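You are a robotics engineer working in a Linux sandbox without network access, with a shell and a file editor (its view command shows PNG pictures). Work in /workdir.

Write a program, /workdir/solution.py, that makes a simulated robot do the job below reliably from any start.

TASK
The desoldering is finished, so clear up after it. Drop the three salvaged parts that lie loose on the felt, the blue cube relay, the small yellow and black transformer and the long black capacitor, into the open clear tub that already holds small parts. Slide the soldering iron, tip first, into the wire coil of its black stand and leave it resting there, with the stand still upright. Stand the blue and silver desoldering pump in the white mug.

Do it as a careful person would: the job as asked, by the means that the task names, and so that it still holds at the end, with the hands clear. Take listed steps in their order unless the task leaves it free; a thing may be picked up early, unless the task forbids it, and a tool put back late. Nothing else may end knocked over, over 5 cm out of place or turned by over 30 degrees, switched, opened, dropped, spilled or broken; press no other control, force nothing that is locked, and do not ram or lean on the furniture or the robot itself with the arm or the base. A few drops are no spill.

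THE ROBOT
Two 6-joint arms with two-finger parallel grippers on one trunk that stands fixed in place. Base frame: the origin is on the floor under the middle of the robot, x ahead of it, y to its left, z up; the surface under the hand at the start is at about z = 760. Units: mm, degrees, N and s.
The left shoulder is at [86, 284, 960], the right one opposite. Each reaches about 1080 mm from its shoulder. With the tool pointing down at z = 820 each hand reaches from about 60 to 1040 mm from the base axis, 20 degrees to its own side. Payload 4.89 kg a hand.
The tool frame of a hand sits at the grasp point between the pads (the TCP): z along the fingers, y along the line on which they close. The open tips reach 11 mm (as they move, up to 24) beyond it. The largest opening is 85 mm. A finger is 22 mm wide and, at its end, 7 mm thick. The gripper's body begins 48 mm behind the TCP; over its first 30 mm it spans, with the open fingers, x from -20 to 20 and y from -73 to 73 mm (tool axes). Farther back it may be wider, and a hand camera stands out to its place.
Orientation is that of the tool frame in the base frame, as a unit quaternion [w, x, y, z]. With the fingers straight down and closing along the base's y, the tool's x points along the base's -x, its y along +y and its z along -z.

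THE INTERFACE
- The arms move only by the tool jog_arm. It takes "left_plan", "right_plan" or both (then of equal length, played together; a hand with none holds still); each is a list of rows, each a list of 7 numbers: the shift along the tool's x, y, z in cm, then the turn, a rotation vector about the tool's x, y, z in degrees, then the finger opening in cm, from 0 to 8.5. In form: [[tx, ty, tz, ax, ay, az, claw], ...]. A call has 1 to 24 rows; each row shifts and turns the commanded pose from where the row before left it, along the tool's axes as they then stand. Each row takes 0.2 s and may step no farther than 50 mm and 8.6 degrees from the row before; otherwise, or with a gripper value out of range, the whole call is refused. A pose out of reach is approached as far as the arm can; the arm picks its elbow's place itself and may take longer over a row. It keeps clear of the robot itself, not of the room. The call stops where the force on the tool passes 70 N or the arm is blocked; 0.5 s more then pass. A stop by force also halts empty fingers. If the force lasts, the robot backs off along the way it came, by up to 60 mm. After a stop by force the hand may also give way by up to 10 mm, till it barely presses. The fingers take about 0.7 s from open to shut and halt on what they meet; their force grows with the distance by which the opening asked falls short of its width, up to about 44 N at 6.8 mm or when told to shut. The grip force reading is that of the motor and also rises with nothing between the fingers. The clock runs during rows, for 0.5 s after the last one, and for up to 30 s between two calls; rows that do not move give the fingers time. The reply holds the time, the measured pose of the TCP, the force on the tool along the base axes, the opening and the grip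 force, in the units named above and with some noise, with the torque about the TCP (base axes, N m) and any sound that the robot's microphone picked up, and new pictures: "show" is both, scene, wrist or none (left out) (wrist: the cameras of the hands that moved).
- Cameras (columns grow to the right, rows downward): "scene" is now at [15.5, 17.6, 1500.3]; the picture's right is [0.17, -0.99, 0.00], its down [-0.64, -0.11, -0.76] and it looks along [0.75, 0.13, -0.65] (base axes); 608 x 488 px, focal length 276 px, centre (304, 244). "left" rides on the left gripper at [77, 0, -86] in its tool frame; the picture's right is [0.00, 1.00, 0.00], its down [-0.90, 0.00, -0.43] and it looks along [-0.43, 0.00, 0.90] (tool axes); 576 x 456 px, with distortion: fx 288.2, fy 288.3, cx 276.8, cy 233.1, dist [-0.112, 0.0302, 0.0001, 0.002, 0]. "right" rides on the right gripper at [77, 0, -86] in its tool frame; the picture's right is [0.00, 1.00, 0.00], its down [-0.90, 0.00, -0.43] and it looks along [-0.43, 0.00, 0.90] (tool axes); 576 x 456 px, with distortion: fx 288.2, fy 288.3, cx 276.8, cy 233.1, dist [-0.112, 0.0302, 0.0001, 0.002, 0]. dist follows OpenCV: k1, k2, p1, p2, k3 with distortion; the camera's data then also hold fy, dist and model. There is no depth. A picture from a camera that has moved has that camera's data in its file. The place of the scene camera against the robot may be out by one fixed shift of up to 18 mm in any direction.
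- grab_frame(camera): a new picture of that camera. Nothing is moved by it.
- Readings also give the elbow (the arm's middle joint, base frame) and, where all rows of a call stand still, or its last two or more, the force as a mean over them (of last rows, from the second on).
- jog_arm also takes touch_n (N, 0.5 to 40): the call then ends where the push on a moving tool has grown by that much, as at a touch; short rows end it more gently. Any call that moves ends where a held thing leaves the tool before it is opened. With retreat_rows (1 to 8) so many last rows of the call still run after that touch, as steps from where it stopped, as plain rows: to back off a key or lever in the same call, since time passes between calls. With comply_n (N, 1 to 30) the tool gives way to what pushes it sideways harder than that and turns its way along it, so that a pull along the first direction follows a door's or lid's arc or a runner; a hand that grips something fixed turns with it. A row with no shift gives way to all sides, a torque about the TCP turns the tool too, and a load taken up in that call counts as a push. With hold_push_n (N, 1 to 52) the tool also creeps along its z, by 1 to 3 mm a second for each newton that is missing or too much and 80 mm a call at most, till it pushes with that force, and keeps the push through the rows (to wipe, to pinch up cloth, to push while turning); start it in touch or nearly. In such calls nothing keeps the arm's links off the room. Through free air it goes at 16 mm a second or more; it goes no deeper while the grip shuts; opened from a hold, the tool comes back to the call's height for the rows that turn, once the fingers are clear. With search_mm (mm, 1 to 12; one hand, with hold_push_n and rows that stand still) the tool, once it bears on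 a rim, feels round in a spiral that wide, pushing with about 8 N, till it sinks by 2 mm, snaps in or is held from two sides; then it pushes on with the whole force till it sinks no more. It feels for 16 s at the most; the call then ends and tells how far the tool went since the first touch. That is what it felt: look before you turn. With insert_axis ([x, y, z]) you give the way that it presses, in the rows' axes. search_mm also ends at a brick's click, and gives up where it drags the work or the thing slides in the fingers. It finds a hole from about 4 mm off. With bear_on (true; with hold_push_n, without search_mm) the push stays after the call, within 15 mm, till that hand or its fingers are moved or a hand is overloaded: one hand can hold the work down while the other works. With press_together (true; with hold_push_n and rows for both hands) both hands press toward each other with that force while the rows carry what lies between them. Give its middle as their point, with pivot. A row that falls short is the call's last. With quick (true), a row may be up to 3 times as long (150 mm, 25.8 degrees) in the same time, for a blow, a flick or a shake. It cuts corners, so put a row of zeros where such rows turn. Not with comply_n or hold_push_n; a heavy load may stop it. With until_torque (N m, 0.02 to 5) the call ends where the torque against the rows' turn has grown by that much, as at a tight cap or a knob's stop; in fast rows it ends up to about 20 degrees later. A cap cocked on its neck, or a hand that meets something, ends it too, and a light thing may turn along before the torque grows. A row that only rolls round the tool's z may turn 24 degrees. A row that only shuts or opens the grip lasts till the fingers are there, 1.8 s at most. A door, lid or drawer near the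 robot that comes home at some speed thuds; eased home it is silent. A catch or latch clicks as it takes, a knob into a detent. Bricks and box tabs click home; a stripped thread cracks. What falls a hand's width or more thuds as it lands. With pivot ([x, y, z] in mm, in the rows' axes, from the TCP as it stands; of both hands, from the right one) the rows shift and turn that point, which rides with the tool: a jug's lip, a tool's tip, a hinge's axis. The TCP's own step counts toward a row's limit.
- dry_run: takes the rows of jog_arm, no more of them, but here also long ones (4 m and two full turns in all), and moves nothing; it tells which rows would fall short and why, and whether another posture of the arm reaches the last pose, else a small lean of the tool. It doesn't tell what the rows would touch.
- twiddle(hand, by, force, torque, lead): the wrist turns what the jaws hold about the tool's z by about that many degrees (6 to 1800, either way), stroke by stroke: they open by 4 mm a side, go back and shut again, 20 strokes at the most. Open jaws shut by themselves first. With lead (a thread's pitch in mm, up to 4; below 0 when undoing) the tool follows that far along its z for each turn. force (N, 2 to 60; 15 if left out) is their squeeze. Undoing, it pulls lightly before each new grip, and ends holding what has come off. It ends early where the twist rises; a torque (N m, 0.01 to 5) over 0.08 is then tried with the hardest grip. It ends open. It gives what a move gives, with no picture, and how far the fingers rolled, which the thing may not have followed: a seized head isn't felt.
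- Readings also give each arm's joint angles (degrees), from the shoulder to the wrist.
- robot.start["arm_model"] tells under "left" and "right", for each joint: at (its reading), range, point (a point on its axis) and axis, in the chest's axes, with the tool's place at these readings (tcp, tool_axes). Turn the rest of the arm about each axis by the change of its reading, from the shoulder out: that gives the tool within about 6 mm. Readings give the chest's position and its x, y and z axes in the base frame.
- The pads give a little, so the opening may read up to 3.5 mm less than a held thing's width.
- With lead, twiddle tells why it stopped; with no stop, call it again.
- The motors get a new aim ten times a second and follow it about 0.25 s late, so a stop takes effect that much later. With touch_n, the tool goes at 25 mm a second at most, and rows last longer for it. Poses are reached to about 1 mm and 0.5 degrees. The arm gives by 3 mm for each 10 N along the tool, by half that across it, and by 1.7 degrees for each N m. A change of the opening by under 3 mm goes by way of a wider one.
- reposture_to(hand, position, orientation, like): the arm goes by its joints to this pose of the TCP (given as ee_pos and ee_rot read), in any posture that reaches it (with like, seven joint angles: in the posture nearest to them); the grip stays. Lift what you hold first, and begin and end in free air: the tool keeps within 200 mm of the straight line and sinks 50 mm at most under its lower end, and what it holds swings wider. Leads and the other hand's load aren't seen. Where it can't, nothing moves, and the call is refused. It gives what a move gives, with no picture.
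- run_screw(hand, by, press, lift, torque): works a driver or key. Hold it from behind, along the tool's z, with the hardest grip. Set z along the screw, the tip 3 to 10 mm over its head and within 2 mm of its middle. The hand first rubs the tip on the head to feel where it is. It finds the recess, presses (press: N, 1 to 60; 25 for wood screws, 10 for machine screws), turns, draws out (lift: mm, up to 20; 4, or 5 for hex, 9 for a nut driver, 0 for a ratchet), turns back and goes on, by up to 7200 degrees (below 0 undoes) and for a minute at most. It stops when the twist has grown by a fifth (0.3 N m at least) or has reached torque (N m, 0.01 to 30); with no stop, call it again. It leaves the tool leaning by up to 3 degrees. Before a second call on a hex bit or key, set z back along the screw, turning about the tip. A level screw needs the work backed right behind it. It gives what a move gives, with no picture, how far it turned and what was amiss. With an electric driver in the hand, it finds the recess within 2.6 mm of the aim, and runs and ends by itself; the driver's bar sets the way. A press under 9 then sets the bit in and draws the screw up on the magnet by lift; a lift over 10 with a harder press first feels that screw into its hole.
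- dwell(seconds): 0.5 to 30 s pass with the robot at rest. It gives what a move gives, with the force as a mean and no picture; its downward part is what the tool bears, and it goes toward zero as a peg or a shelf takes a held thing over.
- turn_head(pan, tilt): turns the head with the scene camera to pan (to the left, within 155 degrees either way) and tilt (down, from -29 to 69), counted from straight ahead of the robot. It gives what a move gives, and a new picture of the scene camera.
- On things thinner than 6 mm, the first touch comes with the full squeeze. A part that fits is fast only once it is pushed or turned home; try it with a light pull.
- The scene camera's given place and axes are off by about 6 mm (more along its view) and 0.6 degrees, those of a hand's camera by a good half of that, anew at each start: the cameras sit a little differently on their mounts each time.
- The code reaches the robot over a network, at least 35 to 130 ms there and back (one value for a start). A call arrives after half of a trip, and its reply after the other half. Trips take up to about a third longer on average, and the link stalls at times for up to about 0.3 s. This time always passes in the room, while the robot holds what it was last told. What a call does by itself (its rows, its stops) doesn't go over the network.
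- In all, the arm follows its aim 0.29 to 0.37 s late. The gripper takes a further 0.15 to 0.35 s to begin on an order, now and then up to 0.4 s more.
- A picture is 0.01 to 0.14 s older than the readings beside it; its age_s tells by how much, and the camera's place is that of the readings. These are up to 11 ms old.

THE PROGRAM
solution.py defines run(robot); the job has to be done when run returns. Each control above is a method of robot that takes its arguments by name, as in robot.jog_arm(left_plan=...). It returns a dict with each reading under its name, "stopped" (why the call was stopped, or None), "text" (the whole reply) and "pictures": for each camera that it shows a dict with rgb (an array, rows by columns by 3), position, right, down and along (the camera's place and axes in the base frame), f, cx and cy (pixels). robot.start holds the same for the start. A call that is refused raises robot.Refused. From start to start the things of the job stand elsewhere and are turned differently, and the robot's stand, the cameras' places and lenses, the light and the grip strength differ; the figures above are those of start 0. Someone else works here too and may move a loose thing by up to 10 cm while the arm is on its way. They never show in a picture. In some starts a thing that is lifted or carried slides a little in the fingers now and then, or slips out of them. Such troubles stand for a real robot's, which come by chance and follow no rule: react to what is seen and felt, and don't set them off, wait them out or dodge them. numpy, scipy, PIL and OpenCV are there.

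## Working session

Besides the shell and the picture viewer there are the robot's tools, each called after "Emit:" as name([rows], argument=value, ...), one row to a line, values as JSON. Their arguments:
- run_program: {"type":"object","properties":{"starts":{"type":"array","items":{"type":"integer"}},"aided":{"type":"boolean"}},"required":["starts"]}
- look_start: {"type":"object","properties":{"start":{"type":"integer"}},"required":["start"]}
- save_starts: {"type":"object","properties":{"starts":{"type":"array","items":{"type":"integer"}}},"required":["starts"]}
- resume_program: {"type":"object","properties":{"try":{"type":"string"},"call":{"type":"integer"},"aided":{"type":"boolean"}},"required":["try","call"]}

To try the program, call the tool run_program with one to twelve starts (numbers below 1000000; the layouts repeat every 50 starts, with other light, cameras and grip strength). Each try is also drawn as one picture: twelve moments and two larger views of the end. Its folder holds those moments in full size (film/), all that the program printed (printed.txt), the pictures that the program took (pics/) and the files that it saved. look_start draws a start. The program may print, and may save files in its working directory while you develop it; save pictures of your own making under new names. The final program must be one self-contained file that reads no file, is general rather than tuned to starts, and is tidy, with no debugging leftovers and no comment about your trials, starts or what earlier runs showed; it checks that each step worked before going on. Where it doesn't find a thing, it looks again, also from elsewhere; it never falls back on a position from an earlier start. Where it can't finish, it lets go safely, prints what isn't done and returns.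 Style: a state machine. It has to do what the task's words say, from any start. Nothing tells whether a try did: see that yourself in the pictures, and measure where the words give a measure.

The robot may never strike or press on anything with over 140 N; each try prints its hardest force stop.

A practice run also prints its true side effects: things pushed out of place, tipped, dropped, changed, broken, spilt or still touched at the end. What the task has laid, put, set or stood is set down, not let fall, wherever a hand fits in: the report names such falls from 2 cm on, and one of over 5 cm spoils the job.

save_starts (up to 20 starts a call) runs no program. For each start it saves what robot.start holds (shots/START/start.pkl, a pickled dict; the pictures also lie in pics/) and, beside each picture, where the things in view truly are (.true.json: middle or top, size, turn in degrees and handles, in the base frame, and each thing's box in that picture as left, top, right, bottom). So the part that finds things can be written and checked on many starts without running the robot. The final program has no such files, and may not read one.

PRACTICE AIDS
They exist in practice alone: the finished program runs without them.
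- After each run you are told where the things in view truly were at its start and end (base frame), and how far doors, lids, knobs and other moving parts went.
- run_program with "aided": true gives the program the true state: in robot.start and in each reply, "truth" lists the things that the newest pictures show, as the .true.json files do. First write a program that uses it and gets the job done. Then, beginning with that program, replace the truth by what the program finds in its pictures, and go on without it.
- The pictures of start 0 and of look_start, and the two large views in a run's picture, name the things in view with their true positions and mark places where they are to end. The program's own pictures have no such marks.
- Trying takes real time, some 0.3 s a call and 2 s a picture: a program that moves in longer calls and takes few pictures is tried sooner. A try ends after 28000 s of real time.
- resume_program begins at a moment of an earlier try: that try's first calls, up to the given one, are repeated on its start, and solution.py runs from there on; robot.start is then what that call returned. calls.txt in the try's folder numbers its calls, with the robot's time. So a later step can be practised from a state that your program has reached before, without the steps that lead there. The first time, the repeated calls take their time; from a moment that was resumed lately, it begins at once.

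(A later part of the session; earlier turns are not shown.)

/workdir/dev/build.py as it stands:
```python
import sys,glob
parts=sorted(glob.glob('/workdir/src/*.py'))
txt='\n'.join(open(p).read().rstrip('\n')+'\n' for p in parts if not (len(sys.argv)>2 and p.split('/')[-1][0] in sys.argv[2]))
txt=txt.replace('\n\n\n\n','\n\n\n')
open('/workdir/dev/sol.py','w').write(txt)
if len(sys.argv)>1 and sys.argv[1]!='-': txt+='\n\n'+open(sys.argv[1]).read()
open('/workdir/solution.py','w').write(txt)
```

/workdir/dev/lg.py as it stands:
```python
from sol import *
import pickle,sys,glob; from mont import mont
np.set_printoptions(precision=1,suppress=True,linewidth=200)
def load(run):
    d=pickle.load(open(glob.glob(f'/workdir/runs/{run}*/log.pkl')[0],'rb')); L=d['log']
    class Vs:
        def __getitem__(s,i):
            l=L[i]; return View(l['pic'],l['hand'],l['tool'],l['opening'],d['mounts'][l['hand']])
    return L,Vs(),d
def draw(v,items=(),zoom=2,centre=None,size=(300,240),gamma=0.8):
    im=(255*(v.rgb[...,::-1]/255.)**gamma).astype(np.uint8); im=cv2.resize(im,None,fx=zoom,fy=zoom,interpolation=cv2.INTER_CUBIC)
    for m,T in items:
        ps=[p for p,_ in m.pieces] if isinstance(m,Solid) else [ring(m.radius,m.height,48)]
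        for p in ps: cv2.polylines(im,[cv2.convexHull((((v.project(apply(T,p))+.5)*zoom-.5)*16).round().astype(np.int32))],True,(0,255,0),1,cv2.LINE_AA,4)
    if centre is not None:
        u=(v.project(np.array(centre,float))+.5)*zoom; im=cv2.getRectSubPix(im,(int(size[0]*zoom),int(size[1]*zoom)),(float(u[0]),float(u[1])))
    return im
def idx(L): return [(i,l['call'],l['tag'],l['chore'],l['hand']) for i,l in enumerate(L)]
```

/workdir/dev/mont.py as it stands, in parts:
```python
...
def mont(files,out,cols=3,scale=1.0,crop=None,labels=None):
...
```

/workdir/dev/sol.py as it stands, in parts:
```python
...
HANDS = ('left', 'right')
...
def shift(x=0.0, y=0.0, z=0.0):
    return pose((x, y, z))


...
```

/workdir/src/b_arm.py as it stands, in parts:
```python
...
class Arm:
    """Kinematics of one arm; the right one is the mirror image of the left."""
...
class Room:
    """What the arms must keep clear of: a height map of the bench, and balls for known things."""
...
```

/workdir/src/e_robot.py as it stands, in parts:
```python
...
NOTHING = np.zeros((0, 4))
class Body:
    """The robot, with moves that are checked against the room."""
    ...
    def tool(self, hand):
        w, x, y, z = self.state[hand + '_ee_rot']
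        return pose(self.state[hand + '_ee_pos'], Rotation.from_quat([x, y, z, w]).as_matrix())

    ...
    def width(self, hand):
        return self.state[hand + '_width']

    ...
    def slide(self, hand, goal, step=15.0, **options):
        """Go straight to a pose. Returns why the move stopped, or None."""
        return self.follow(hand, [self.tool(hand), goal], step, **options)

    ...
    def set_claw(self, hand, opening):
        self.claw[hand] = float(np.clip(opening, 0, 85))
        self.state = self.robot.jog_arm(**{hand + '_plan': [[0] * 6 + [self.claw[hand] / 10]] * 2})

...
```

Emit:
run_program(starts=[2,1,3,6], aided=true)

```text
start 2: the program ran to its end; ended at 790 s after 310 calls; force stops 0; side effects: stand tipped; stand was pushed out of place; picture: runs/017_start2/film.png
truly, at the start (base frame, mm): small yellow transformer middle [570.0, 180.0, 768.0], turned -90.0 degrees; clear parts tub middle [675.0, 311.0, 788.0], turned -131.0 degrees; blue relay middle [702.0, 114.0, 767.0], turned -38.0 degrees; long black capacitor middle [470.0, 170.0, 766.0], turned -90.0 degrees; soldering iron middle [435.0, -155.0, 771.0], turned -91.0 degrees; iron stand coil top [696.0, -27.0, 803.0], turned -117.0 degrees; blue desoldering pump middle [529.0, 71.0, 770.0], turned -1.0 degrees; mug middle [819.0, 135.0, 807.0], turned -60.0 degrees; soldering iron stand middle [699.0, -42.0, 818.0], turned -117.0 degrees; black speaker cabinet middle [611.0, 527.0, 945.0], turned -90.0 degrees; soldering iron heat dial middle [434.0, -212.0, 780.0], turned to 150.0 degrees (shut 0.0, open 250.0); brass wool middle [715.0, -200.0, 781.0], slid to -0.0 (shut 0.0, open 14.0); rosin lump middle [568.0, 300.0, 764.0], turned -90.0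 degrees; brass wool tip cleaner middle [715.0, -200.0, 775.0], turned -90.0 degrees; soldering iron cord middle [571.0, -338.0, 766.0]; desoldering pump release button middle [524.0, 71.0, 784.0], slid to -0.0 (shut 0.0, open 3.0)
truly, at the end (base frame, mm): small yellow transformer middle [684.0, 305.0, 783.0], turned 64.0 degrees; clear parts tub middle [675.0, 311.0, 788.0], turned -131.0 degrees; blue relay middle [690.0, 323.0, 774.0], turned 165.0 degrees; long black capacitor middle [676.0, 328.0, 772.0], turned 162.0 degrees; soldering iron middle [855.0, -133.0, 794.0], turned -36.0 degrees; iron stand coil top [744.0, -55.0, 812.0], turned -122.0 degrees; blue desoldering pump middle [834.0, 149.0, 856.0], turned -12.0 degrees; mug middle [819.0, 135.0, 807.0], turned -60.0 degrees; soldering iron stand middle [753.0, -74.0, 810.0], turned -122.0 degrees; black speaker cabinet middle [611.0, 527.0, 945.0], turned -90.0 degrees; penlight battery middle [450.0, -470.0, 767.0], turned -90.0 degrees; penlight battery middle [490.0, -470.0, 767.0], turned -82.0 degrees
truly, parts that move: soldering iron heat dial turns from 0 (shut) to 250 (open) degrees: 150 at the start, 150 to 150 on the way, 150 at the end; brass wool slides from 0 (shut) to 14 (open) mm: -0 at the start, -0 to -0 on the way, -0 at the end; desoldering pump release button slides from 0 (shut) to 3 (open) mm: -0 at the start, -0 to -0 on the way, -0 at the end; desoldering pump plunger slides from 0 (shut) to 48 (open) mm: 45 at the start, 45 to 45 on the way, 45 at the end; tweezers leg turns from 0 (shut) to 5 (open) degrees: -0 at the start, -0 to -0 on the way, -0 at the end; left bench drawer slides from 0 (shut) to 320 (open) mm: 92 at the start, 92 to 92 on the way, 92 at the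 end
verify: the iron is not seen in the stand
grasp: the iron has moved
grasp: the iron has moved
grasp: the fingers met something on the way to the iron
grasp: the fingers met something on the way to the iron
grasp: the fingers met something on the way to the iron
grasp: the fingers met something on the way to the iron
Not done: the soldering iron into its stand

start 1: the program ran to its end; ended at 617 s after 280 calls; force stops 0; side effects: none; picture: runs/017_start1/film.png
truly, at the start (base frame, mm): small yellow transformer middle [780.0, -80.0, 768.0], turned 90.0 degrees; clear parts tub middle [657.0, -217.0, 788.0], turned 163.0 degrees; blue relay middle [770.0, 71.0, 767.0], turned 178.0 degrees; long black capacitor middle [880.0, -70.0, 766.0], turned 90.0 degrees; soldering iron middle [912.0, 220.0, 771.0], turned -69.0 degrees; iron stand coil top [654.0, 127.0, 803.0], turned 63.0 degrees; blue desoldering pump middle [821.0, 23.0, 773.0], turned -170.0 degrees; mug middle [564.0, -34.0, 807.0], turned -5.0 degrees; soldering iron stand middle [651.0, 142.0, 818.0], turned 63.0 degrees; lid middle [515.0, -180.0, 812.0], turned 90.0 degrees; brass wool middle [635.0, 300.0, 781.0], slid to -0.0 (shut 0.0, open 14.0); brass wool tip cleaner middle [635.0, 300.0, 775.0], turned 90.0 degrees; lidded spare tub middle [515.0, -180.0, 787.0], turned 90.0 degrees; solder wire reel middle [548.0, 413.0, 774.0], turned 70.0 degrees; black flux brush middle [469.0, 272.0, 764.0], turned 93.0 degrees; black speaker cabinet middle [739.0, -427.0, 945.0], turned 90.0 degrees
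truly, at the end (base frame, mm): small yellow transformer middle [652.0, -197.0, 772.0], turned -146.0 degrees; clear parts tub middle [657.0, -217.0, 788.0], turned 163.0 degrees; blue relay middle [674.0, -212.0, 771.0], turned -178.0 degrees; long black capacitor middle [657.0, -222.0, 780.0], turned 130.0 degrees; soldering iron middle [570.0, 169.0, 902.0], turned 154.0 degrees; iron stand coil top [654.0, 127.0, 803.0], turned 63.0 degrees; blue desoldering pump middle [739.0, 348.0, 771.0], turned -119.0 degrees; mug middle [564.0, -34.0, 807.0], turned -5.0 degrees; soldering iron stand middle [651.0, 142.0, 818.0], turned 63.0 degrees; lid middle [270.0, -695.0, 970.0], turned 120.0 degrees; blue box capacitor middle [367.0, 352.0, 770.0], turned 90.0 degrees; black relay middle [362.0, 327.0, 771.0], turned 90.0 degrees; sponge middle [510.0, -400.0, 776.0]; yellow taped choke middle [334.0, 310.0, 770.0], turned 90.0 degrees; green power supply board middle [350.0, 300.0, 769.0], turned 90.0 degrees; black speaker cabinet middle [739.0, -427.0, 945.0], turned 90.0 degrees
truly, parts that move: brass wool slides from 0 (shut) to 14 (open) mm: -0 at the start, -0 to -0 on the way, -0 at the end; desoldering pump plunger slides from 0 (shut) to 48 (open) mm: 45 at the start, 45 to 45 on the way, 45 at the end; soldering iron heat dial turns from 0 (shut) to 250 (open) degrees: 150 at the start, 150 to 150 on the way, 150 at the end; desoldering pump release button slides from 0 (shut) to 3 (open) mm: -0 at the start, -0 to -0 on the way, -0 at the end; tweezers leg turns from 0 (shut) to 5 (open) degrees: -0 at the start, -0 to -0 on the way, -0 at the end
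approach: the pump is no longer there
grasp: the fingers did not close on the pump
grasp: the fingers did not close on the pump
grasp: the fingers did not close on the pump
grasp: the fingers did not close on the pump
grasp: the fingers did not close on the pump
grasp: the fingers did not close on the pump
Not done: the desoldering pump into the mug

start 3: the program ran to its end; ended at 1222 s after 419 calls; force stops 0; side effects: stand tipped; stand was pushed out of place; picture: runs/017_start3/film.png
truly, at the start (base frame, mm): small yellow transformer middle [570.0, 230.0, 768.0], turned -90.0 degrees; clear parts tub middle [647.0, 263.0, 788.0], turned -175.0 degrees; blue relay middle [649.0, 341.0, 767.0], turned -120.0 degrees; long black capacitor middle [470.0, 220.0, 766.0], turned -90.0 degrees; soldering iron middle [459.0, -70.0, 771.0], turned -104.0 degrees; iron stand coil top [696.0, 23.0, 803.0], turned -117.0 degrees; blue desoldering pump middle [529.0, 121.0, 770.0], turned -1.0 degrees; mug middle [870.0, 171.0, 807.0], turned 176.0 degrees; soldering iron stand middle [699.0, 8.0, 818.0], turned -117.0 degrees; black speaker cabinet middle [611.0, 578.0, 945.0], turned -90.0 degrees; rosin lump middle [568.0, 350.0, 764.0], turned -90.0 degrees; pale yellow disc capacitor middle [626.0, 256.0, 776.0], turned -155.0 degrees; dark green capacitor middle [624.0, 242.0, 770.0], turned -175.0 degrees; small black capacitor middle [653.0, 283.0, 769.0], turned -179.0 degrees; dark purple capacitor middle [646.0, 254.0, 770.0], turned -125.0 degrees; small yellow capacitor middle [664.0, 286.0, 766.0], turned -168.0 degrees
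truly, at the end (base frame, mm): small yellow transformer middle [665.0, 272.0, 773.0], turned -156.0 degrees; clear parts tub middle [647.0, 263.0, 788.0], turned -175.0 degrees; blue relay middle [649.0, 341.0, 767.0], turned -120.0 degrees; long black capacitor middle [645.0, 282.0, 776.0], turned -15.0 degrees; soldering iron middle [859.0, -77.0, 794.0], turned -35.0 degrees; iron stand coil top [748.0, 0.0, 812.0], turned -122.0 degrees; blue desoldering pump middle [906.0, 186.0, 856.0], turned 46.0 degrees; mug middle [870.0, 171.0, 807.0], turned 176.0 degrees; soldering iron stand middle [757.0, -20.0, 810.0], turned -122.0 degrees; black speaker cabinet middle [611.0, 578.0, 945.0], turned -90.0 degrees; penlight battery middle [450.0, -420.0, 767.0], turned -90.0 degrees; penlight battery middle [490.0, -420.0, 767.0], turned -82.0 degrees; cartridge fuse middle [479.0, -501.0, 763.0], turned -60.0 degrees
truly, parts that move: soldering iron heat dial turns from 0 (shut) to 250 (open) degrees: 150 at the start, 150 to 150 on the way, 150 at the end; desoldering pump release button slides from 0 (shut) to 3 (open) mm: -0 at the start, -0 to -0 on the way, -0 at the end; desoldering pump plunger slides from 0 (shut) to 48 (open) mm: 45 at the start, 45 to 45 on the way, 45 at the end; brass wool slides from 0 (shut) to 14 (open) mm: -0 at the start, -0 to -0 on the way, -0 at the end; tweezers leg turns from 0 (shut) to 5 (open) degrees: -0 at the start, -0 to -0 on the way, -0 at the end; left bench drawer slides from 0 (shut) to 320 (open) mm: 92 at the start, 92 to 92 on the way, 92 at the end
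approach: the relay is no longer there
approach: the relay is no longer there
approach: the relay is no longer there
approach: the relay is no longer there
approach: the relay is no longer there
approach: the relay is no longer there
grasp: the relay has moved
lower: the iron did not come to bear in the stand
lower: the iron did not come to bear in the stand
grasp: the fingers met something on the way to the iron
grasp: the fingers met something on the way to the iron
grasp: the fingers met something on the way to the iron
grasp: the iron has moved
grasp: the fingers met something on the way to the iron
Not done: the relay into the tub
Not done: the soldering iron into its stand

start 6: the program ran to its end; ended at 472 s after 233 calls; force stops 0; side effects: chip of solder was pushed out of place; picture: runs/017_start6/film.png
truly, at the start (base frame, mm): small yellow transformer middle [620.0, 230.0, 768.0], turned -90.0 degrees; clear parts tub middle [746.0, 367.0, 788.0], turned 71.0 degrees; blue relay middle [593.0, 310.0, 767.0], turned 55.0 degrees; long black capacitor middle [520.0, 220.0, 766.0], turned -90.0 degrees; soldering iron middle [567.0, -37.0, 771.0], turned 89.0 degrees; iron stand coil top [746.0, 23.0, 803.0], turned -117.0 degrees; blue desoldering pump middle [578.0, 145.0, 771.0], turned 3.0 degrees; mug middle [840.0, 177.0, 807.0], turned -60.0 degrees; soldering iron stand middle [749.0, 8.0, 818.0], turned -117.0 degrees; black speaker cabinet middle [661.0, 578.0, 945.0], turned -90.0 degrees; rosin lump middle [618.0, 350.0, 764.0], turned -90.0 degrees; soldering iron heat dial middle [568.0, 20.0, 780.0], turned to 150.0 degrees (shut 0.0, open 250.0); black capacitor middle [723.0, 350.0, 770.0], turned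 -164.0 degrees; dark green capacitor middle [736.0, 396.0, 770.0], turned 71.0 degrees; pale yellow disc capacitor middle [749.0, 389.0, 776.0], turned 90.0 degrees; dark purple capacitor middle [738.0, 371.0, 770.0], turned 121.0 degrees
truly, at the end (base frame, mm): small yellow transformer middle [721.0, 379.0, 770.0], turned -62.0 degrees; clear parts tub middle [746.0, 367.0, 788.0], turned 71.0 degrees; blue relay middle [763.0, 357.0, 771.0], turned 133.0 degrees; soldering iron middle [829.0, -18.0, 903.0], turned -25.0 degrees; iron stand coil top [745.0, 23.0, 803.0], turned -117.0 degrees; blue desoldering pump middle [638.0, 193.0, 770.0], turned -7.0 degrees; mug middle [840.0, 177.0, 807.0], turned -60.0 degrees; soldering iron stand middle [749.0, 8.0, 818.0], turned -117.0 degrees; black speaker cabinet middle [661.0, 578.0, 945.0], turned -90.0 degrees; penlight battery middle [500.0, -420.0, 767.0], turned -90.0 degrees; penlight battery middle [540.0, -420.0, 767.0], turned -82.0 degrees
truly, parts that move: soldering iron heat dial turns from 0 (shut) to 250 (open) degrees: 150 at the start, 150 to 150 on the way, 150 at the end; brass wool slides from 0 (shut) to 14 (open) mm: -0 at the start, -0 to -0 on the way, -0 at the end; desoldering pump plunger slides from 0 (shut) to 48 (open) mm: 45 at the start, 45 to 45 on the way, 45 at the end; tweezers leg turns from 0 (shut) to 5 (open) degrees: -0 at the start, -0 to -0 on the way, -0 at the end; desoldering pump release button slides from 0 (shut) to 3 (open) mm: -0 at the start, -0 to -0 on the way, -0 at the end
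grasp: the fingers did not close on the pump
grasp: the fingers did not close on the pump
grasp: the fingers did not close on the pump
grasp: the fingers did not close on the pump
grasp: the fingers did not close on the pump
grasp: the fingers did not close on the pump
grasp: the fingers did not close on the pump
Not done: the desoldering pump into the mug
```

```bash
cd /workdir && cat > dev/tr.sh <<'EOF'
#!/bin/bash
# tr.sh run from-pattern nlines
f=/workdir/runs/$1/trace.txt
n=$(grep -n -m1 -- "$2" $f | cut -d: -f1)
tail -n +$n $f | head -n $3 | sed -e 's/stopped in row \([0-9]*\) ([a-z]* hand): the force on the tool changed.*/TOUCH \1/' -e 's/^\[ *[0-9]*| *\([0-9]*\)\.[0-9]|\(c[0-9]*\)\]/\2/' -e 's/  */ /g' | cut -c1-140
EOF
chmod +x dev/tr.sh; dev/tr.sh 017_start2 "APPROACH iron" 36; echo; dev/tr.sh 017_start3 "CARRY iron" 62
```

```text
c97 APPROACH iron
c97 best_grip right [ 434.7 -180.3 787.5] yaw 89 pitch 42 roll 0
c101 track iron 0.83 err [0. 0.5 0.3 0.2] tilt 1
c101 best_grip right [ 434.7 -180.6 787.5] yaw 89 pitch 42 roll 0
c102 GRASP iron
c104 track iron 0.57 err [-0.5 0.9 0.3 0.2] tilt 1
c105 jog right [ 433.3 -179.6 787.8] F [ 1.2 -0.3 -0.1] w 40.2 
c106 track iron 0.45 err [-0.6 -0. 0.3 -0.1] tilt 1
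c108 set_claw right 0 -> 18.5
c109 CARRY iron
c111 carry seat [773.9 -65.7 938.9] z [ 1.5 -0.7 -9.9]
c111 ALIGN iron
c114 gaze left True [-167.7 -114.5 172.2]
c116 fit_free iron 0.43 moved [3.3 2.6] elev 50 err [ 1. 0.9 -1.1 0.4] tilt 51
c116 measure_hold 0.43 tip [ 99.4 0.4 108. ] axis [ 0.2 -39.9]
c116 track stand 0.86 err [-0. -0.1 -0.5] tilt 0
c119 fit_free iron 0.45 moved [0.4 0.1] elev 52 err [ 1.6 0.4 -0.9 1. ] tilt 53
c119 measure_hold 0.45 tip [ 99.1 0.3 108.4] axis [ 0.2 -40. ]
c119 track stand 0.86 err [ 0.8 0.3 -1.1] tilt 0
c120 LOWER iron
c121 jog right [783.3 -74.1 960.3] F [-0.9 -0.6 -0.5] w 18.5 
c123 fit_free iron 0.39 moved [7.1 3. ] elev 50 err [1.3 1.2 0.7 4.4] tilt 53
c123 measure_hold 0.39 tip [101.9 -3.7 103.2] axis [ 2.6 -38.2]
c123 track stand 0.84 err [ 0.7 -0.1 -0.5] tilt 0
c125 jog right [777.4 -72.1 949.9] F [-1.3 -0.3 0.4] w 18.5 
c126 jog right [770.5 -68.9 939.2] F [ 0.1 -0.3 1.5] w 18.5 TOUCH 11
c126 RELEASE iron
c128 VERIFY iron
c130 track stand 0.26 err [-8.3 14. -1.1] tilt 62
c130 find stand 0.33 [ 730.3 -56.6 -123.8] err [-11.3 10.2 -1.8] tilt 62
c130 fit_free iron 0.20 moved [16.7 8.2] elev 59 err [-47.7 41. 111.7 10.1] tilt 7
c130 resting False
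c135 gaze right True [-94. -43.1 320.2]
c136 track stand 0.19 err [-19.1 14.5 -4.5] tilt 62
c136 find stand 0.34 [734.1 -45.9 104.4] err [ -7.4 21. -133.6] tilt 62
c136 fit_free iron 0.01 moved [22.8 15.2] elev 52 err [-203. 63.2 109.4 -153.4] tilt 7

c161 CARRY iron
c163 carry seat [772.7 -16.3 939. ] z [ 1.5 -0.8 -9.8]
c163 ALIGN iron
c165 gaze right True [-108.4 -211.6 116.9]
c167 fit_free iron 0.37 moved [5. 1.] elev 51 err [-0.8 1.5 3.2 0.7] tilt 51
c167 measure_hold 0.37 tip [ 99.5 0.4 104.9] axis [ 0.3 -40.9]
c167 track stand 0.85 err [ 0.1 0.7 -0.4] tilt 0
c168 LOWER iron
c169 jog left [785.2 -23.2 955.2] F [ 0.5 -0.1 -0.9] w 18.4 
c171 fit_free iron 0.41 moved [8.8 3.5] elev 50 err [-1.6 3.1 6.6 5.3] tilt 52
c171 measure_hold 0.41 tip [102.3 -4.4 98.1] axis [ 3.3 -39. ]
c171 track stand 0.86 err [-0.2 0.5 -0.4] tilt 0
c174 fit_free iron 0.46 moved [4.4 1.5] elev 50 err [-2.2 3.6 6.9 5.3] tilt 52
c174 measure_hold 0.46 tip [105. -4.9 94.7] axis [ 3.3 -37.5]
c174 track stand 0.85 err [-0.2 0.7 -0.1] tilt 0
c176 jog left [780.8 -21.7 942.9] F [-2.2 -0.8 1.4] w 18.4 
c177 jog left [776.3 -19.7 936.6] F [ 1.1 -0.6 1.1] w 18.4 TOUCH 9
c178 !! Trouble('the iron did not come to bear in the stand')
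c178 RECOVER iron
c178 RELOCATE iron
c178 CARRY iron
c180 carry seat [772.7 -18.1 931.8] z [ 2.4 -0.8 -9.7]
c180 ALIGN iron
c181 gaze right True [-153.9 -167.1 136.1]
c183 fit_free iron 0.48 moved [4.1 1.7] elev 53 err [-1.7 3.6 5.7 1.9] tilt 50
c183 measure_hold 0.48 tip [104.1 -2.1 97.5] axis [ 1.9 -38.6]
c183 track stand 0.82 err [ 0. 0.4 -1. ] tilt 0
c186 fit_free iron 0.47 moved [0.4 0.2] elev 52 err [-1.7 3. 5.5 2.4] tilt 49
c186 measure_hold 0.47 tip [103.8 -2.1 97.9] axis [ 1.9 -38.7]
c186 track stand 0.82 err [ 0.2 0.4 -0.8] tilt 0
c187 LOWER iron
c188 jog left [790.7 -24. 953.4] F [ 1.1 0.4 -1.7] w 18.4 
c190 fit_free iron 0.55 moved [16.5 7.8] elev 45 err [-1.3 3.2 5.3 3.7] tilt 47
c190 measure_hold 0.55 tip [113.2 -4.2 84.5] axis [ 2.9 -31. ]
c190 track stand 0.84 err [-0. 0.7 -0.6] tilt 0
c193 fit_free iron 0.49 moved [4.8 2.3] elev 49 err [-2.3 3.2 4.6 3.4] tilt 53
c193 measure_hold 0.49 tip [115.6 -2.8 80.5] axis [ 2.3 -28.8]
c193 track stand 0.80 err [-0.4 1.8 -1.7] tilt 2
c196 fit_free iron 0.46 moved [3.4 0.7] elev 52 err [-0.6 2.5 3.3 3.1] tilt 55
c196 measure_hold 0.46 tip [114.2 -2.2 83.5] axis [ 1.9 -29.4]
c196 track stand 0.53 err [-4.7 3.3 -1.7] tilt 8
c198 jog left [783.6 -19. 946.4] F [-2.5 0. 1.8] w 18.4 
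c199 jog left [783. -18.9 944.1] F [-1.2 -0.4 0.9] w 18.4 TOUCH 4
c200 !! Trouble('the iron did not come to bear in the stand')
c200 RECOVER iron
c200 RELOCATE iron
c200 CARRY iron
c202 carry seat [776.3 -15.7 934.9] z [ 3.5 -1.6 -9.2]
c202 ALIGN iron
c204 gaze right True [-110.4 -194.1 144.5]
c206 fit_free iron 0.69 moved [1.8 1.6] elev 54 err [-1.2 2.4 3.7 1.9] tilt 53
c206 measure_hold 0.69 tip [113.4 -1.3 84.9] axis [ 1.4 -30.9]
c206 track stand 0.82 err [ 0.7 0.4 -0.4] tilt 0
c209 fit_free iron 0.69 moved [0.4 0.3] elev 52 err [-1.7 2.2 3.6 2. ] tilt 51
c209 measure_hold 0.69 tip [113.5 -0.9 84.8] axis [ 1.2 -31. ]
c209 track stand 0.82 err [ 0.2 0.5 -0.4] tilt 0
c209 LOWER iron
c210 jog left [792.9 -19.4 953.3] F [ 0.2 0. -1.6] w 18.4 
c212 fit_free iron 0.67 moved [6.4 2.6] elev 49 err [-2.7 2.7 5.9 1.2] tilt 47
c212 measure_hold 0.67 tip [117.7 -1. 80. ] axis [ 1.2 -28.4]
c212 track stand 0.84 err [ 0.1 0.5 -0.6] tilt 0
c214 jog left [787.1 -16.6 945.5] F [ 1.1 -0.7 -0.8] w 18.4 
```

```bash
cd /workdir/dev && cat > sh.py <<'EOF'
from lg import *
# sh.py run call call ... [run call ...] : montage of logged views
ims=[];lab=[]
for a in sys.argv[1:]:
    if 'start' in a: L,V,d=load(a); I={l['call']:i for i,l in enumerate(L)}; r=a
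    else: ims.append(draw(V[I[int(a)]],zoom=1)); lab.append(r[-7:]+' c'+a)
mont(ims,'../view/a.png',3,labels=lab)
EOF
python -c "
from lg import *
for r in ('017_start2','017_start3'):
    L,V,d=load(r); print([(c,t[:3],h[0]) for i,c,t,ch,h in idx(L) if ch=='iron'][:24])"
```

```text
[(101, 'app', 'r'), (104, 'gra', 'r'), (106, 'gra', 'r'), (115, 'ali', 'r'), (116, 'ali', 'l'), (118, 'ali', 'r'), (119, 'ali', 'l'), (122, 'low', 'r'), (123, 'low', 'l'), (129, 'ver', 'r'), (130, 'ver', 'l'), (136, 'ver', 'r'), (138, 'ver', 'r'), (143, 'ver', 'r'), (147, 'ver', 'l'), (149, 'ver', 'l'), (151, 'ver', 'l'), (155, 'rel', 'r'), (157, 'rel', 'r'), (159, 'rel', 'r'), (162, 'rel', 'l'), (164, 'rel', 'l'), (166, 'rel', 'l'), (172, 'rel', 'r')]
[(153, 'app', 'l'), (156, 'gra', 'l'), (158, 'gra', 'l'), (166, 'ali', 'l'), (167, 'ali', 'r'), (170, 'low', 'l'), (171, 'low', 'r'), (173, 'low', 'l'), (174, 'low', 'r'), (182, 'ali', 'l'), (183, 'ali', 'r'), (185, 'ali', 'l'), (186, 'ali', 'r'), (189, 'low', 'l'), (190, 'low', 'r'), (192, 'low', 'l'), (193, 'low', 'r'), (195, 'low', 'l'), (196, 'low', 'r'), (205, 'ali', 'l'), (206, 'ali', 'r'), (208, 'ali', 'l'), (209, 'ali', 'r'), (211, 'low', 'l')]
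```

```bash
cd /workdir/dev && python sh.py 017_start2 104 115 116 122 123 130 017_start3 170 171 193
```

```text
(no output)
```

View /workdir/view/a.png

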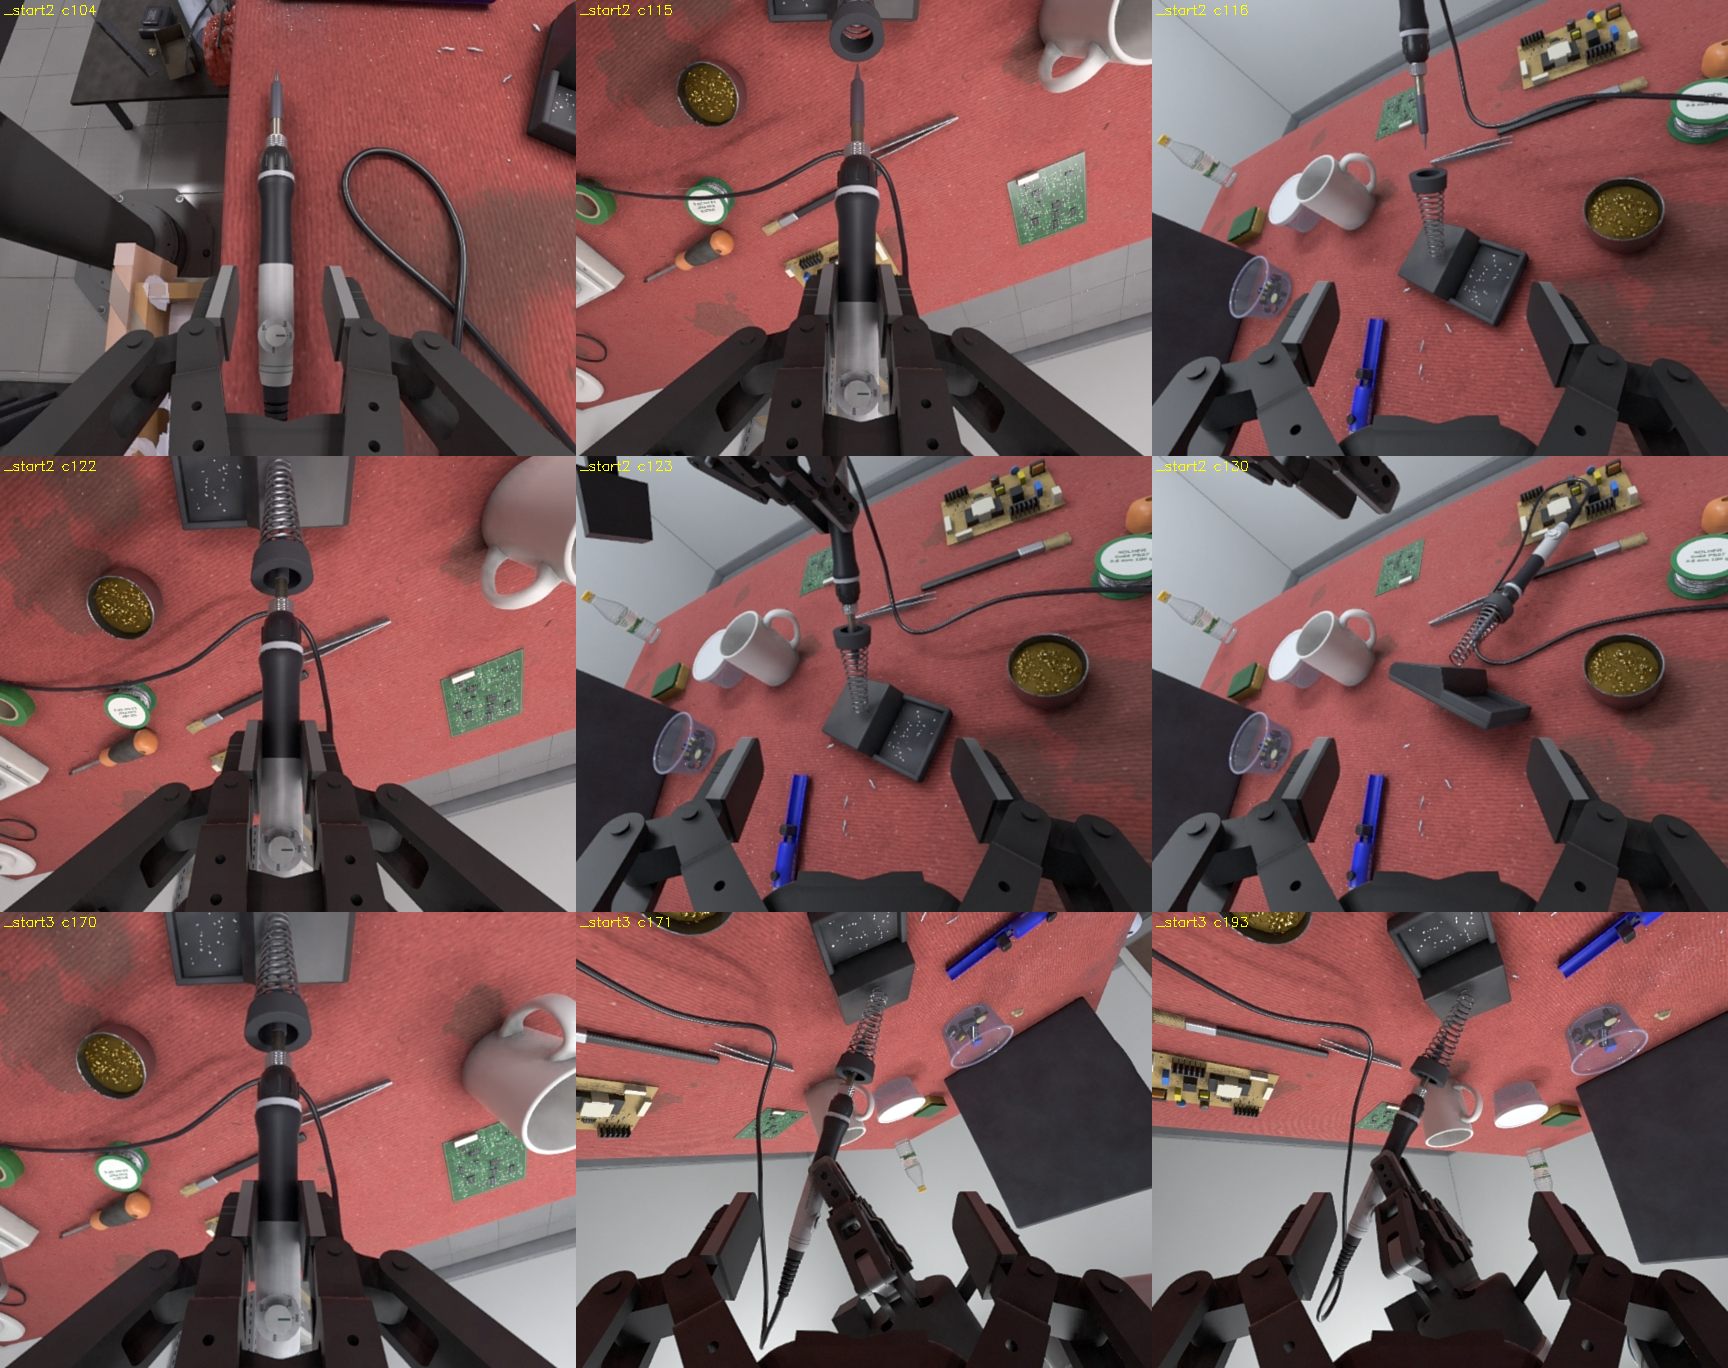

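```bash
cd /workdir && cat > dev/xb.py <<'EOF'
import pickle,sys
np.set_printoptions(precision=2,suppress=True,linewidth=200)
_F=open('trace.txt','w')
def P(*a): print(*a,file=_F,flush=True)
def body(robot,run):
    d=pickle.load(open(f'/workdir/runs/{run}/log.pkl','rb'))
    b=Body.__new__(Body); b.robot=robot; b.state=robot.start; b.arms={h:Arm(h) for h in HANDS}
    b.claw={h:(0 if b.width(h)<24 else b.width(h)) for h in HANDS}; b.load={h:NOTHING for h in HANDS}; b.reserved={h:[] for h in HANDS}; b.mounts=d['mounts']; b.room=Room()
    return b,d
def tru(b,h,tag=''):
    o=b.robot.grab_frame(camera=h); T={t['name']:t for t in o['truth']}; s=T.get('soldering iron stand'); i=T.get('soldering iron')
    P(tag,'stand',s and (s['centre'],s['tilt']),'iron',i and (i['centre'],i['yaw'],i['tilt'])); return T
def ft(b,h,t=6,tag=''):
    b.state=b.robot.dwell(seconds=t); P(tag,'F',np.array(b.state[h+'_contact_force']),'M',np.array(b.state[h+'_ft_torque']))
EOF
cat dev/xb.py > dev/x3.py; cat >> dev/x3.py <<'EOF'
def run(robot):
    b,d=body(robot,'017_start2'); h='right'
    tru(b,'left','seat'); ft(b,h,10,'seat')
    for w in (20,24,28,38):
        b.set_claw(h,w); tru(b,'left',f'w{w}'); ft(b,h,4); 
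    tru(b,'left','after')
    for k in range(3):
        b.slide(h,b.tool(h)@shift(z=-12),4); tru(b,'left',f'back{k}')
    ft(b,h,10,'free'); tru(b,'left','end')
EOF
python dev/build.py dev/x3.py
```

```text
(no output)
```

Emit:
resume_program(try="017_start2", call=126, aided=true)

```text
start 2: the program ran to its end; ended at 367 s after 23 calls; force stops 0; side effects: stand tipped; stand was pushed out of place; picture: runs/018_start2/film.png
truly, at the start (base frame, mm): small yellow transformer middle [570.0, 180.0, 768.0], turned -90.0 degrees; clear parts tub middle [675.0, 311.0, 788.0], turned -131.0 degrees; blue relay middle [702.0, 114.0, 767.0], turned -38.0 degrees; long black capacitor middle [470.0, 170.0, 766.0], turned -90.0 degrees; soldering iron middle [435.0, -155.0, 771.0], turned -91.0 degrees; iron stand coil top [696.0, -27.0, 803.0], turned -117.0 degrees; blue desoldering pump middle [529.0, 71.0, 770.0], turned -1.0 degrees; mug middle [819.0, 135.0, 807.0], turned -60.0 degrees; soldering iron stand middle [699.0, -42.0, 818.0], turned -117.0 degrees; black speaker cabinet middle [611.0, 527.0, 945.0], turned -90.0 degrees; soldering iron heat dial middle [434.0, -212.0, 780.0], turned to 150.0 degrees (shut 0.0, open 250.0); brass wool middle [715.0, -200.0, 781.0], slid to -0.0 (shut 0.0, open 14.0); rosin lump middle [568.0, 300.0, 764.0], turned -90.0 degrees; brass wool tip cleaner middle [715.0, -200.0, 775.0], turned -90.0 degrees; soldering iron cord middle [571.0, -338.0, 766.0]; desoldering pump release button middle [524.0, 71.0, 784.0], slid to -0.0 (shut 0.0, open 3.0)
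truly, at the end (base frame, mm): small yellow transformer middle [660.0, 323.0, 770.0], turned 92.0 degrees; clear parts tub middle [675.0, 311.0, 788.0], turned -131.0 degrees; blue relay middle [690.0, 322.0, 774.0], turned 172.0 degrees; long black capacitor middle [676.0, 329.0, 773.0], turned 58.0 degrees; soldering iron middle [853.0, -133.0, 793.0], turned -36.0 degrees; iron stand coil top [743.0, -54.0, 811.0], turned -123.0 degrees; blue desoldering pump middle [529.0, 71.0, 770.0], turned -1.0 degrees; mug middle [819.0, 135.0, 807.0], turned -60.0 degrees; soldering iron stand middle [751.0, -74.0, 809.0], turned -123.0 degrees; solder slug middle [604.0, 6.0, 761.0], turned -10.0 degrees; solder slug middle [580.0, 5.0, 761.0], turned -2.0 degrees; brass wool middle [715.0, -200.0, 781.0], slid to -0.0 (shut 0.0, open 14.0); brass wool tip cleaner middle [715.0, -200.0, 775.0], turned -90.0 degrees; tweezers leg middle [850.0, -36.0, 764.0], turned to -0.0 degrees (shut 0.0, open 5.0); steel tweezers middle [857.0, -43.0, 764.0], turned -82.0 degrees; soldering iron heat dial middle [899.0, -168.0, 798.0], turned to 150.0 degrees (shut 0.0, open 250.0)
truly, parts that move: soldering iron heat dial turns from 0 (shut) to 250 (open) degrees: 150 at the start, 150 to 150 on the way, 150 at the end; brass wool slides from 0 (shut) to 14 (open) mm: -0 at the start, -0 to -0 on the way, -0 at the end; desoldering pump release button slides from 0 (shut) to 3 (open) mm: -0 at the start, -0 to -0 on the way, -0 at the end; desoldering pump plunger slides from 0 (shut) to 48 (open) mm: 45 at the start, 45 to 45 on the way, 45 at the end; tweezers leg turns from 0 (shut) to 5 (open) degrees: -0 at the start, -0 to -0 on the way, -0 at the end; left bench drawer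 slides from 0 (shut) to 320 (open) mm: 92 at the start, 92 to 92 on the way, 92 at the end
```

```bash
cd /workdir && cat runs/018_start2/trace.txt; cd dev; python - <<'EOF'
from lg import *
for r in ('015_start0','017_start1','017_start6','017_start2','017_start3'):
    L,V,d=load(r)
    for l in L:
        if l['chore']=='iron' and l['tag'] in('verify',):
            T={t['name']:t for t in l['truth']}; s=T.get('soldering iron stand'); i=T.get('soldering iron')
            if s and i: print(r,l['call'],s['centre'],s['yaw'],s['tilt'],i['centre'],i['yaw'],i['tilt'],i['size']); break
ims=[]
for r in ('015_start0','017_start1','017_start6','017_start2'):
    L,V,d=load(r); k=[i for i,l in enumerate(L) if l['chore']=='iron' and l['tag']=='verify']
    ims+=[draw(V[k[1]],zoom=1)]
import glob
ims+=[cv2.imread(f) for f in sorted(glob.glob('../runs/018_start2/pics/*left.png'))[:2]]
mont(ims,'../view/a.png',3)
EOF
```

```text
seat stand ([700.0, -42.0, 818.0], 0) iron ([771.0, -69.0, 908.0], -31.0, 52)
seat F [-1.   0.6  0. ] M [0.02 0.14 0.02]
w20 stand ([751.0, -74.0, 809.0], 63) iron ([853.0, -133.0, 793.0], -36.0, 7)
 F [ 0.4 -0.4  1.2] M [0.05 0.03 0.01]
w24 stand ([751.0, -74.0, 809.0], 63) iron ([853.0, -133.0, 793.0], -36.0, 7)
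 F [-0.5  0.4 -0.7] M [ 0.03 -0.01  0.02]
w28 stand ([751.0, -74.0, 809.0], 63) iron ([853.0, -133.0, 793.0], -36.0, 7)
 F [-0.9 -0.1 -0.1] M [0.01 0.   0.  ]
w38 stand ([751.0, -74.0, 809.0], 63) iron ([853.0, -133.0, 793.0], -36.0, 7)
 F [-0.8  0.4 -0.2] M [-0.02  0.   -0.02]
after stand ([751.0, -74.0, 809.0], 63) iron ([853.0, -133.0, 793.0], -36.0, 7)
back0 stand ([751.0, -74.0, 809.0], 63) iron ([853.0, -133.0, 793.0], -36.0, 7)
back1 stand ([751.0, -74.0, 809.0], 63) iron ([853.0, -133.0, 793.0], -36.0, 7)
back2 stand ([751.0, -74.0, 809.0], 63) iron ([853.0, -133.0, 793.0], -36.0, 7)
free F [-0.7 -0.9 -0.1] M [ 0.02  0.02 -0.02]
end stand ([751.0, -74.0, 809.0], 63) iron ([853.0, -133.0, 793.0], -36.0, 7)
015_start0 119 [749.0, 8.0, 818.0] -117.0 0 [822.0, -17.0, 907.0] -28.0 48 [246.0, 22.0, 22.0]
017_start1 128 [651.0, 142.0, 818.0] 63.0 0 [570.0, 169.0, 902.0] 154.0 73 [246.0, 22.0, 22.0]
017_start6 127 [749.0, 8.0, 818.0] -117.0 0 [829.0, -18.0, 903.0] -25.0 51 [246.0, 22.0, 22.0]
017_start2 129 [753.0, -74.0, 810.0] -122.0 62 [855.0, -133.0, 794.0] -37.0 7 [246.0, 22.0, 22.0]
017_start3 218 [757.0, -20.0, 810.0] -122.0 62 [859.0, -77.0, 794.0] -35.0 8 [246.0, 22.0, 22.0]
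```

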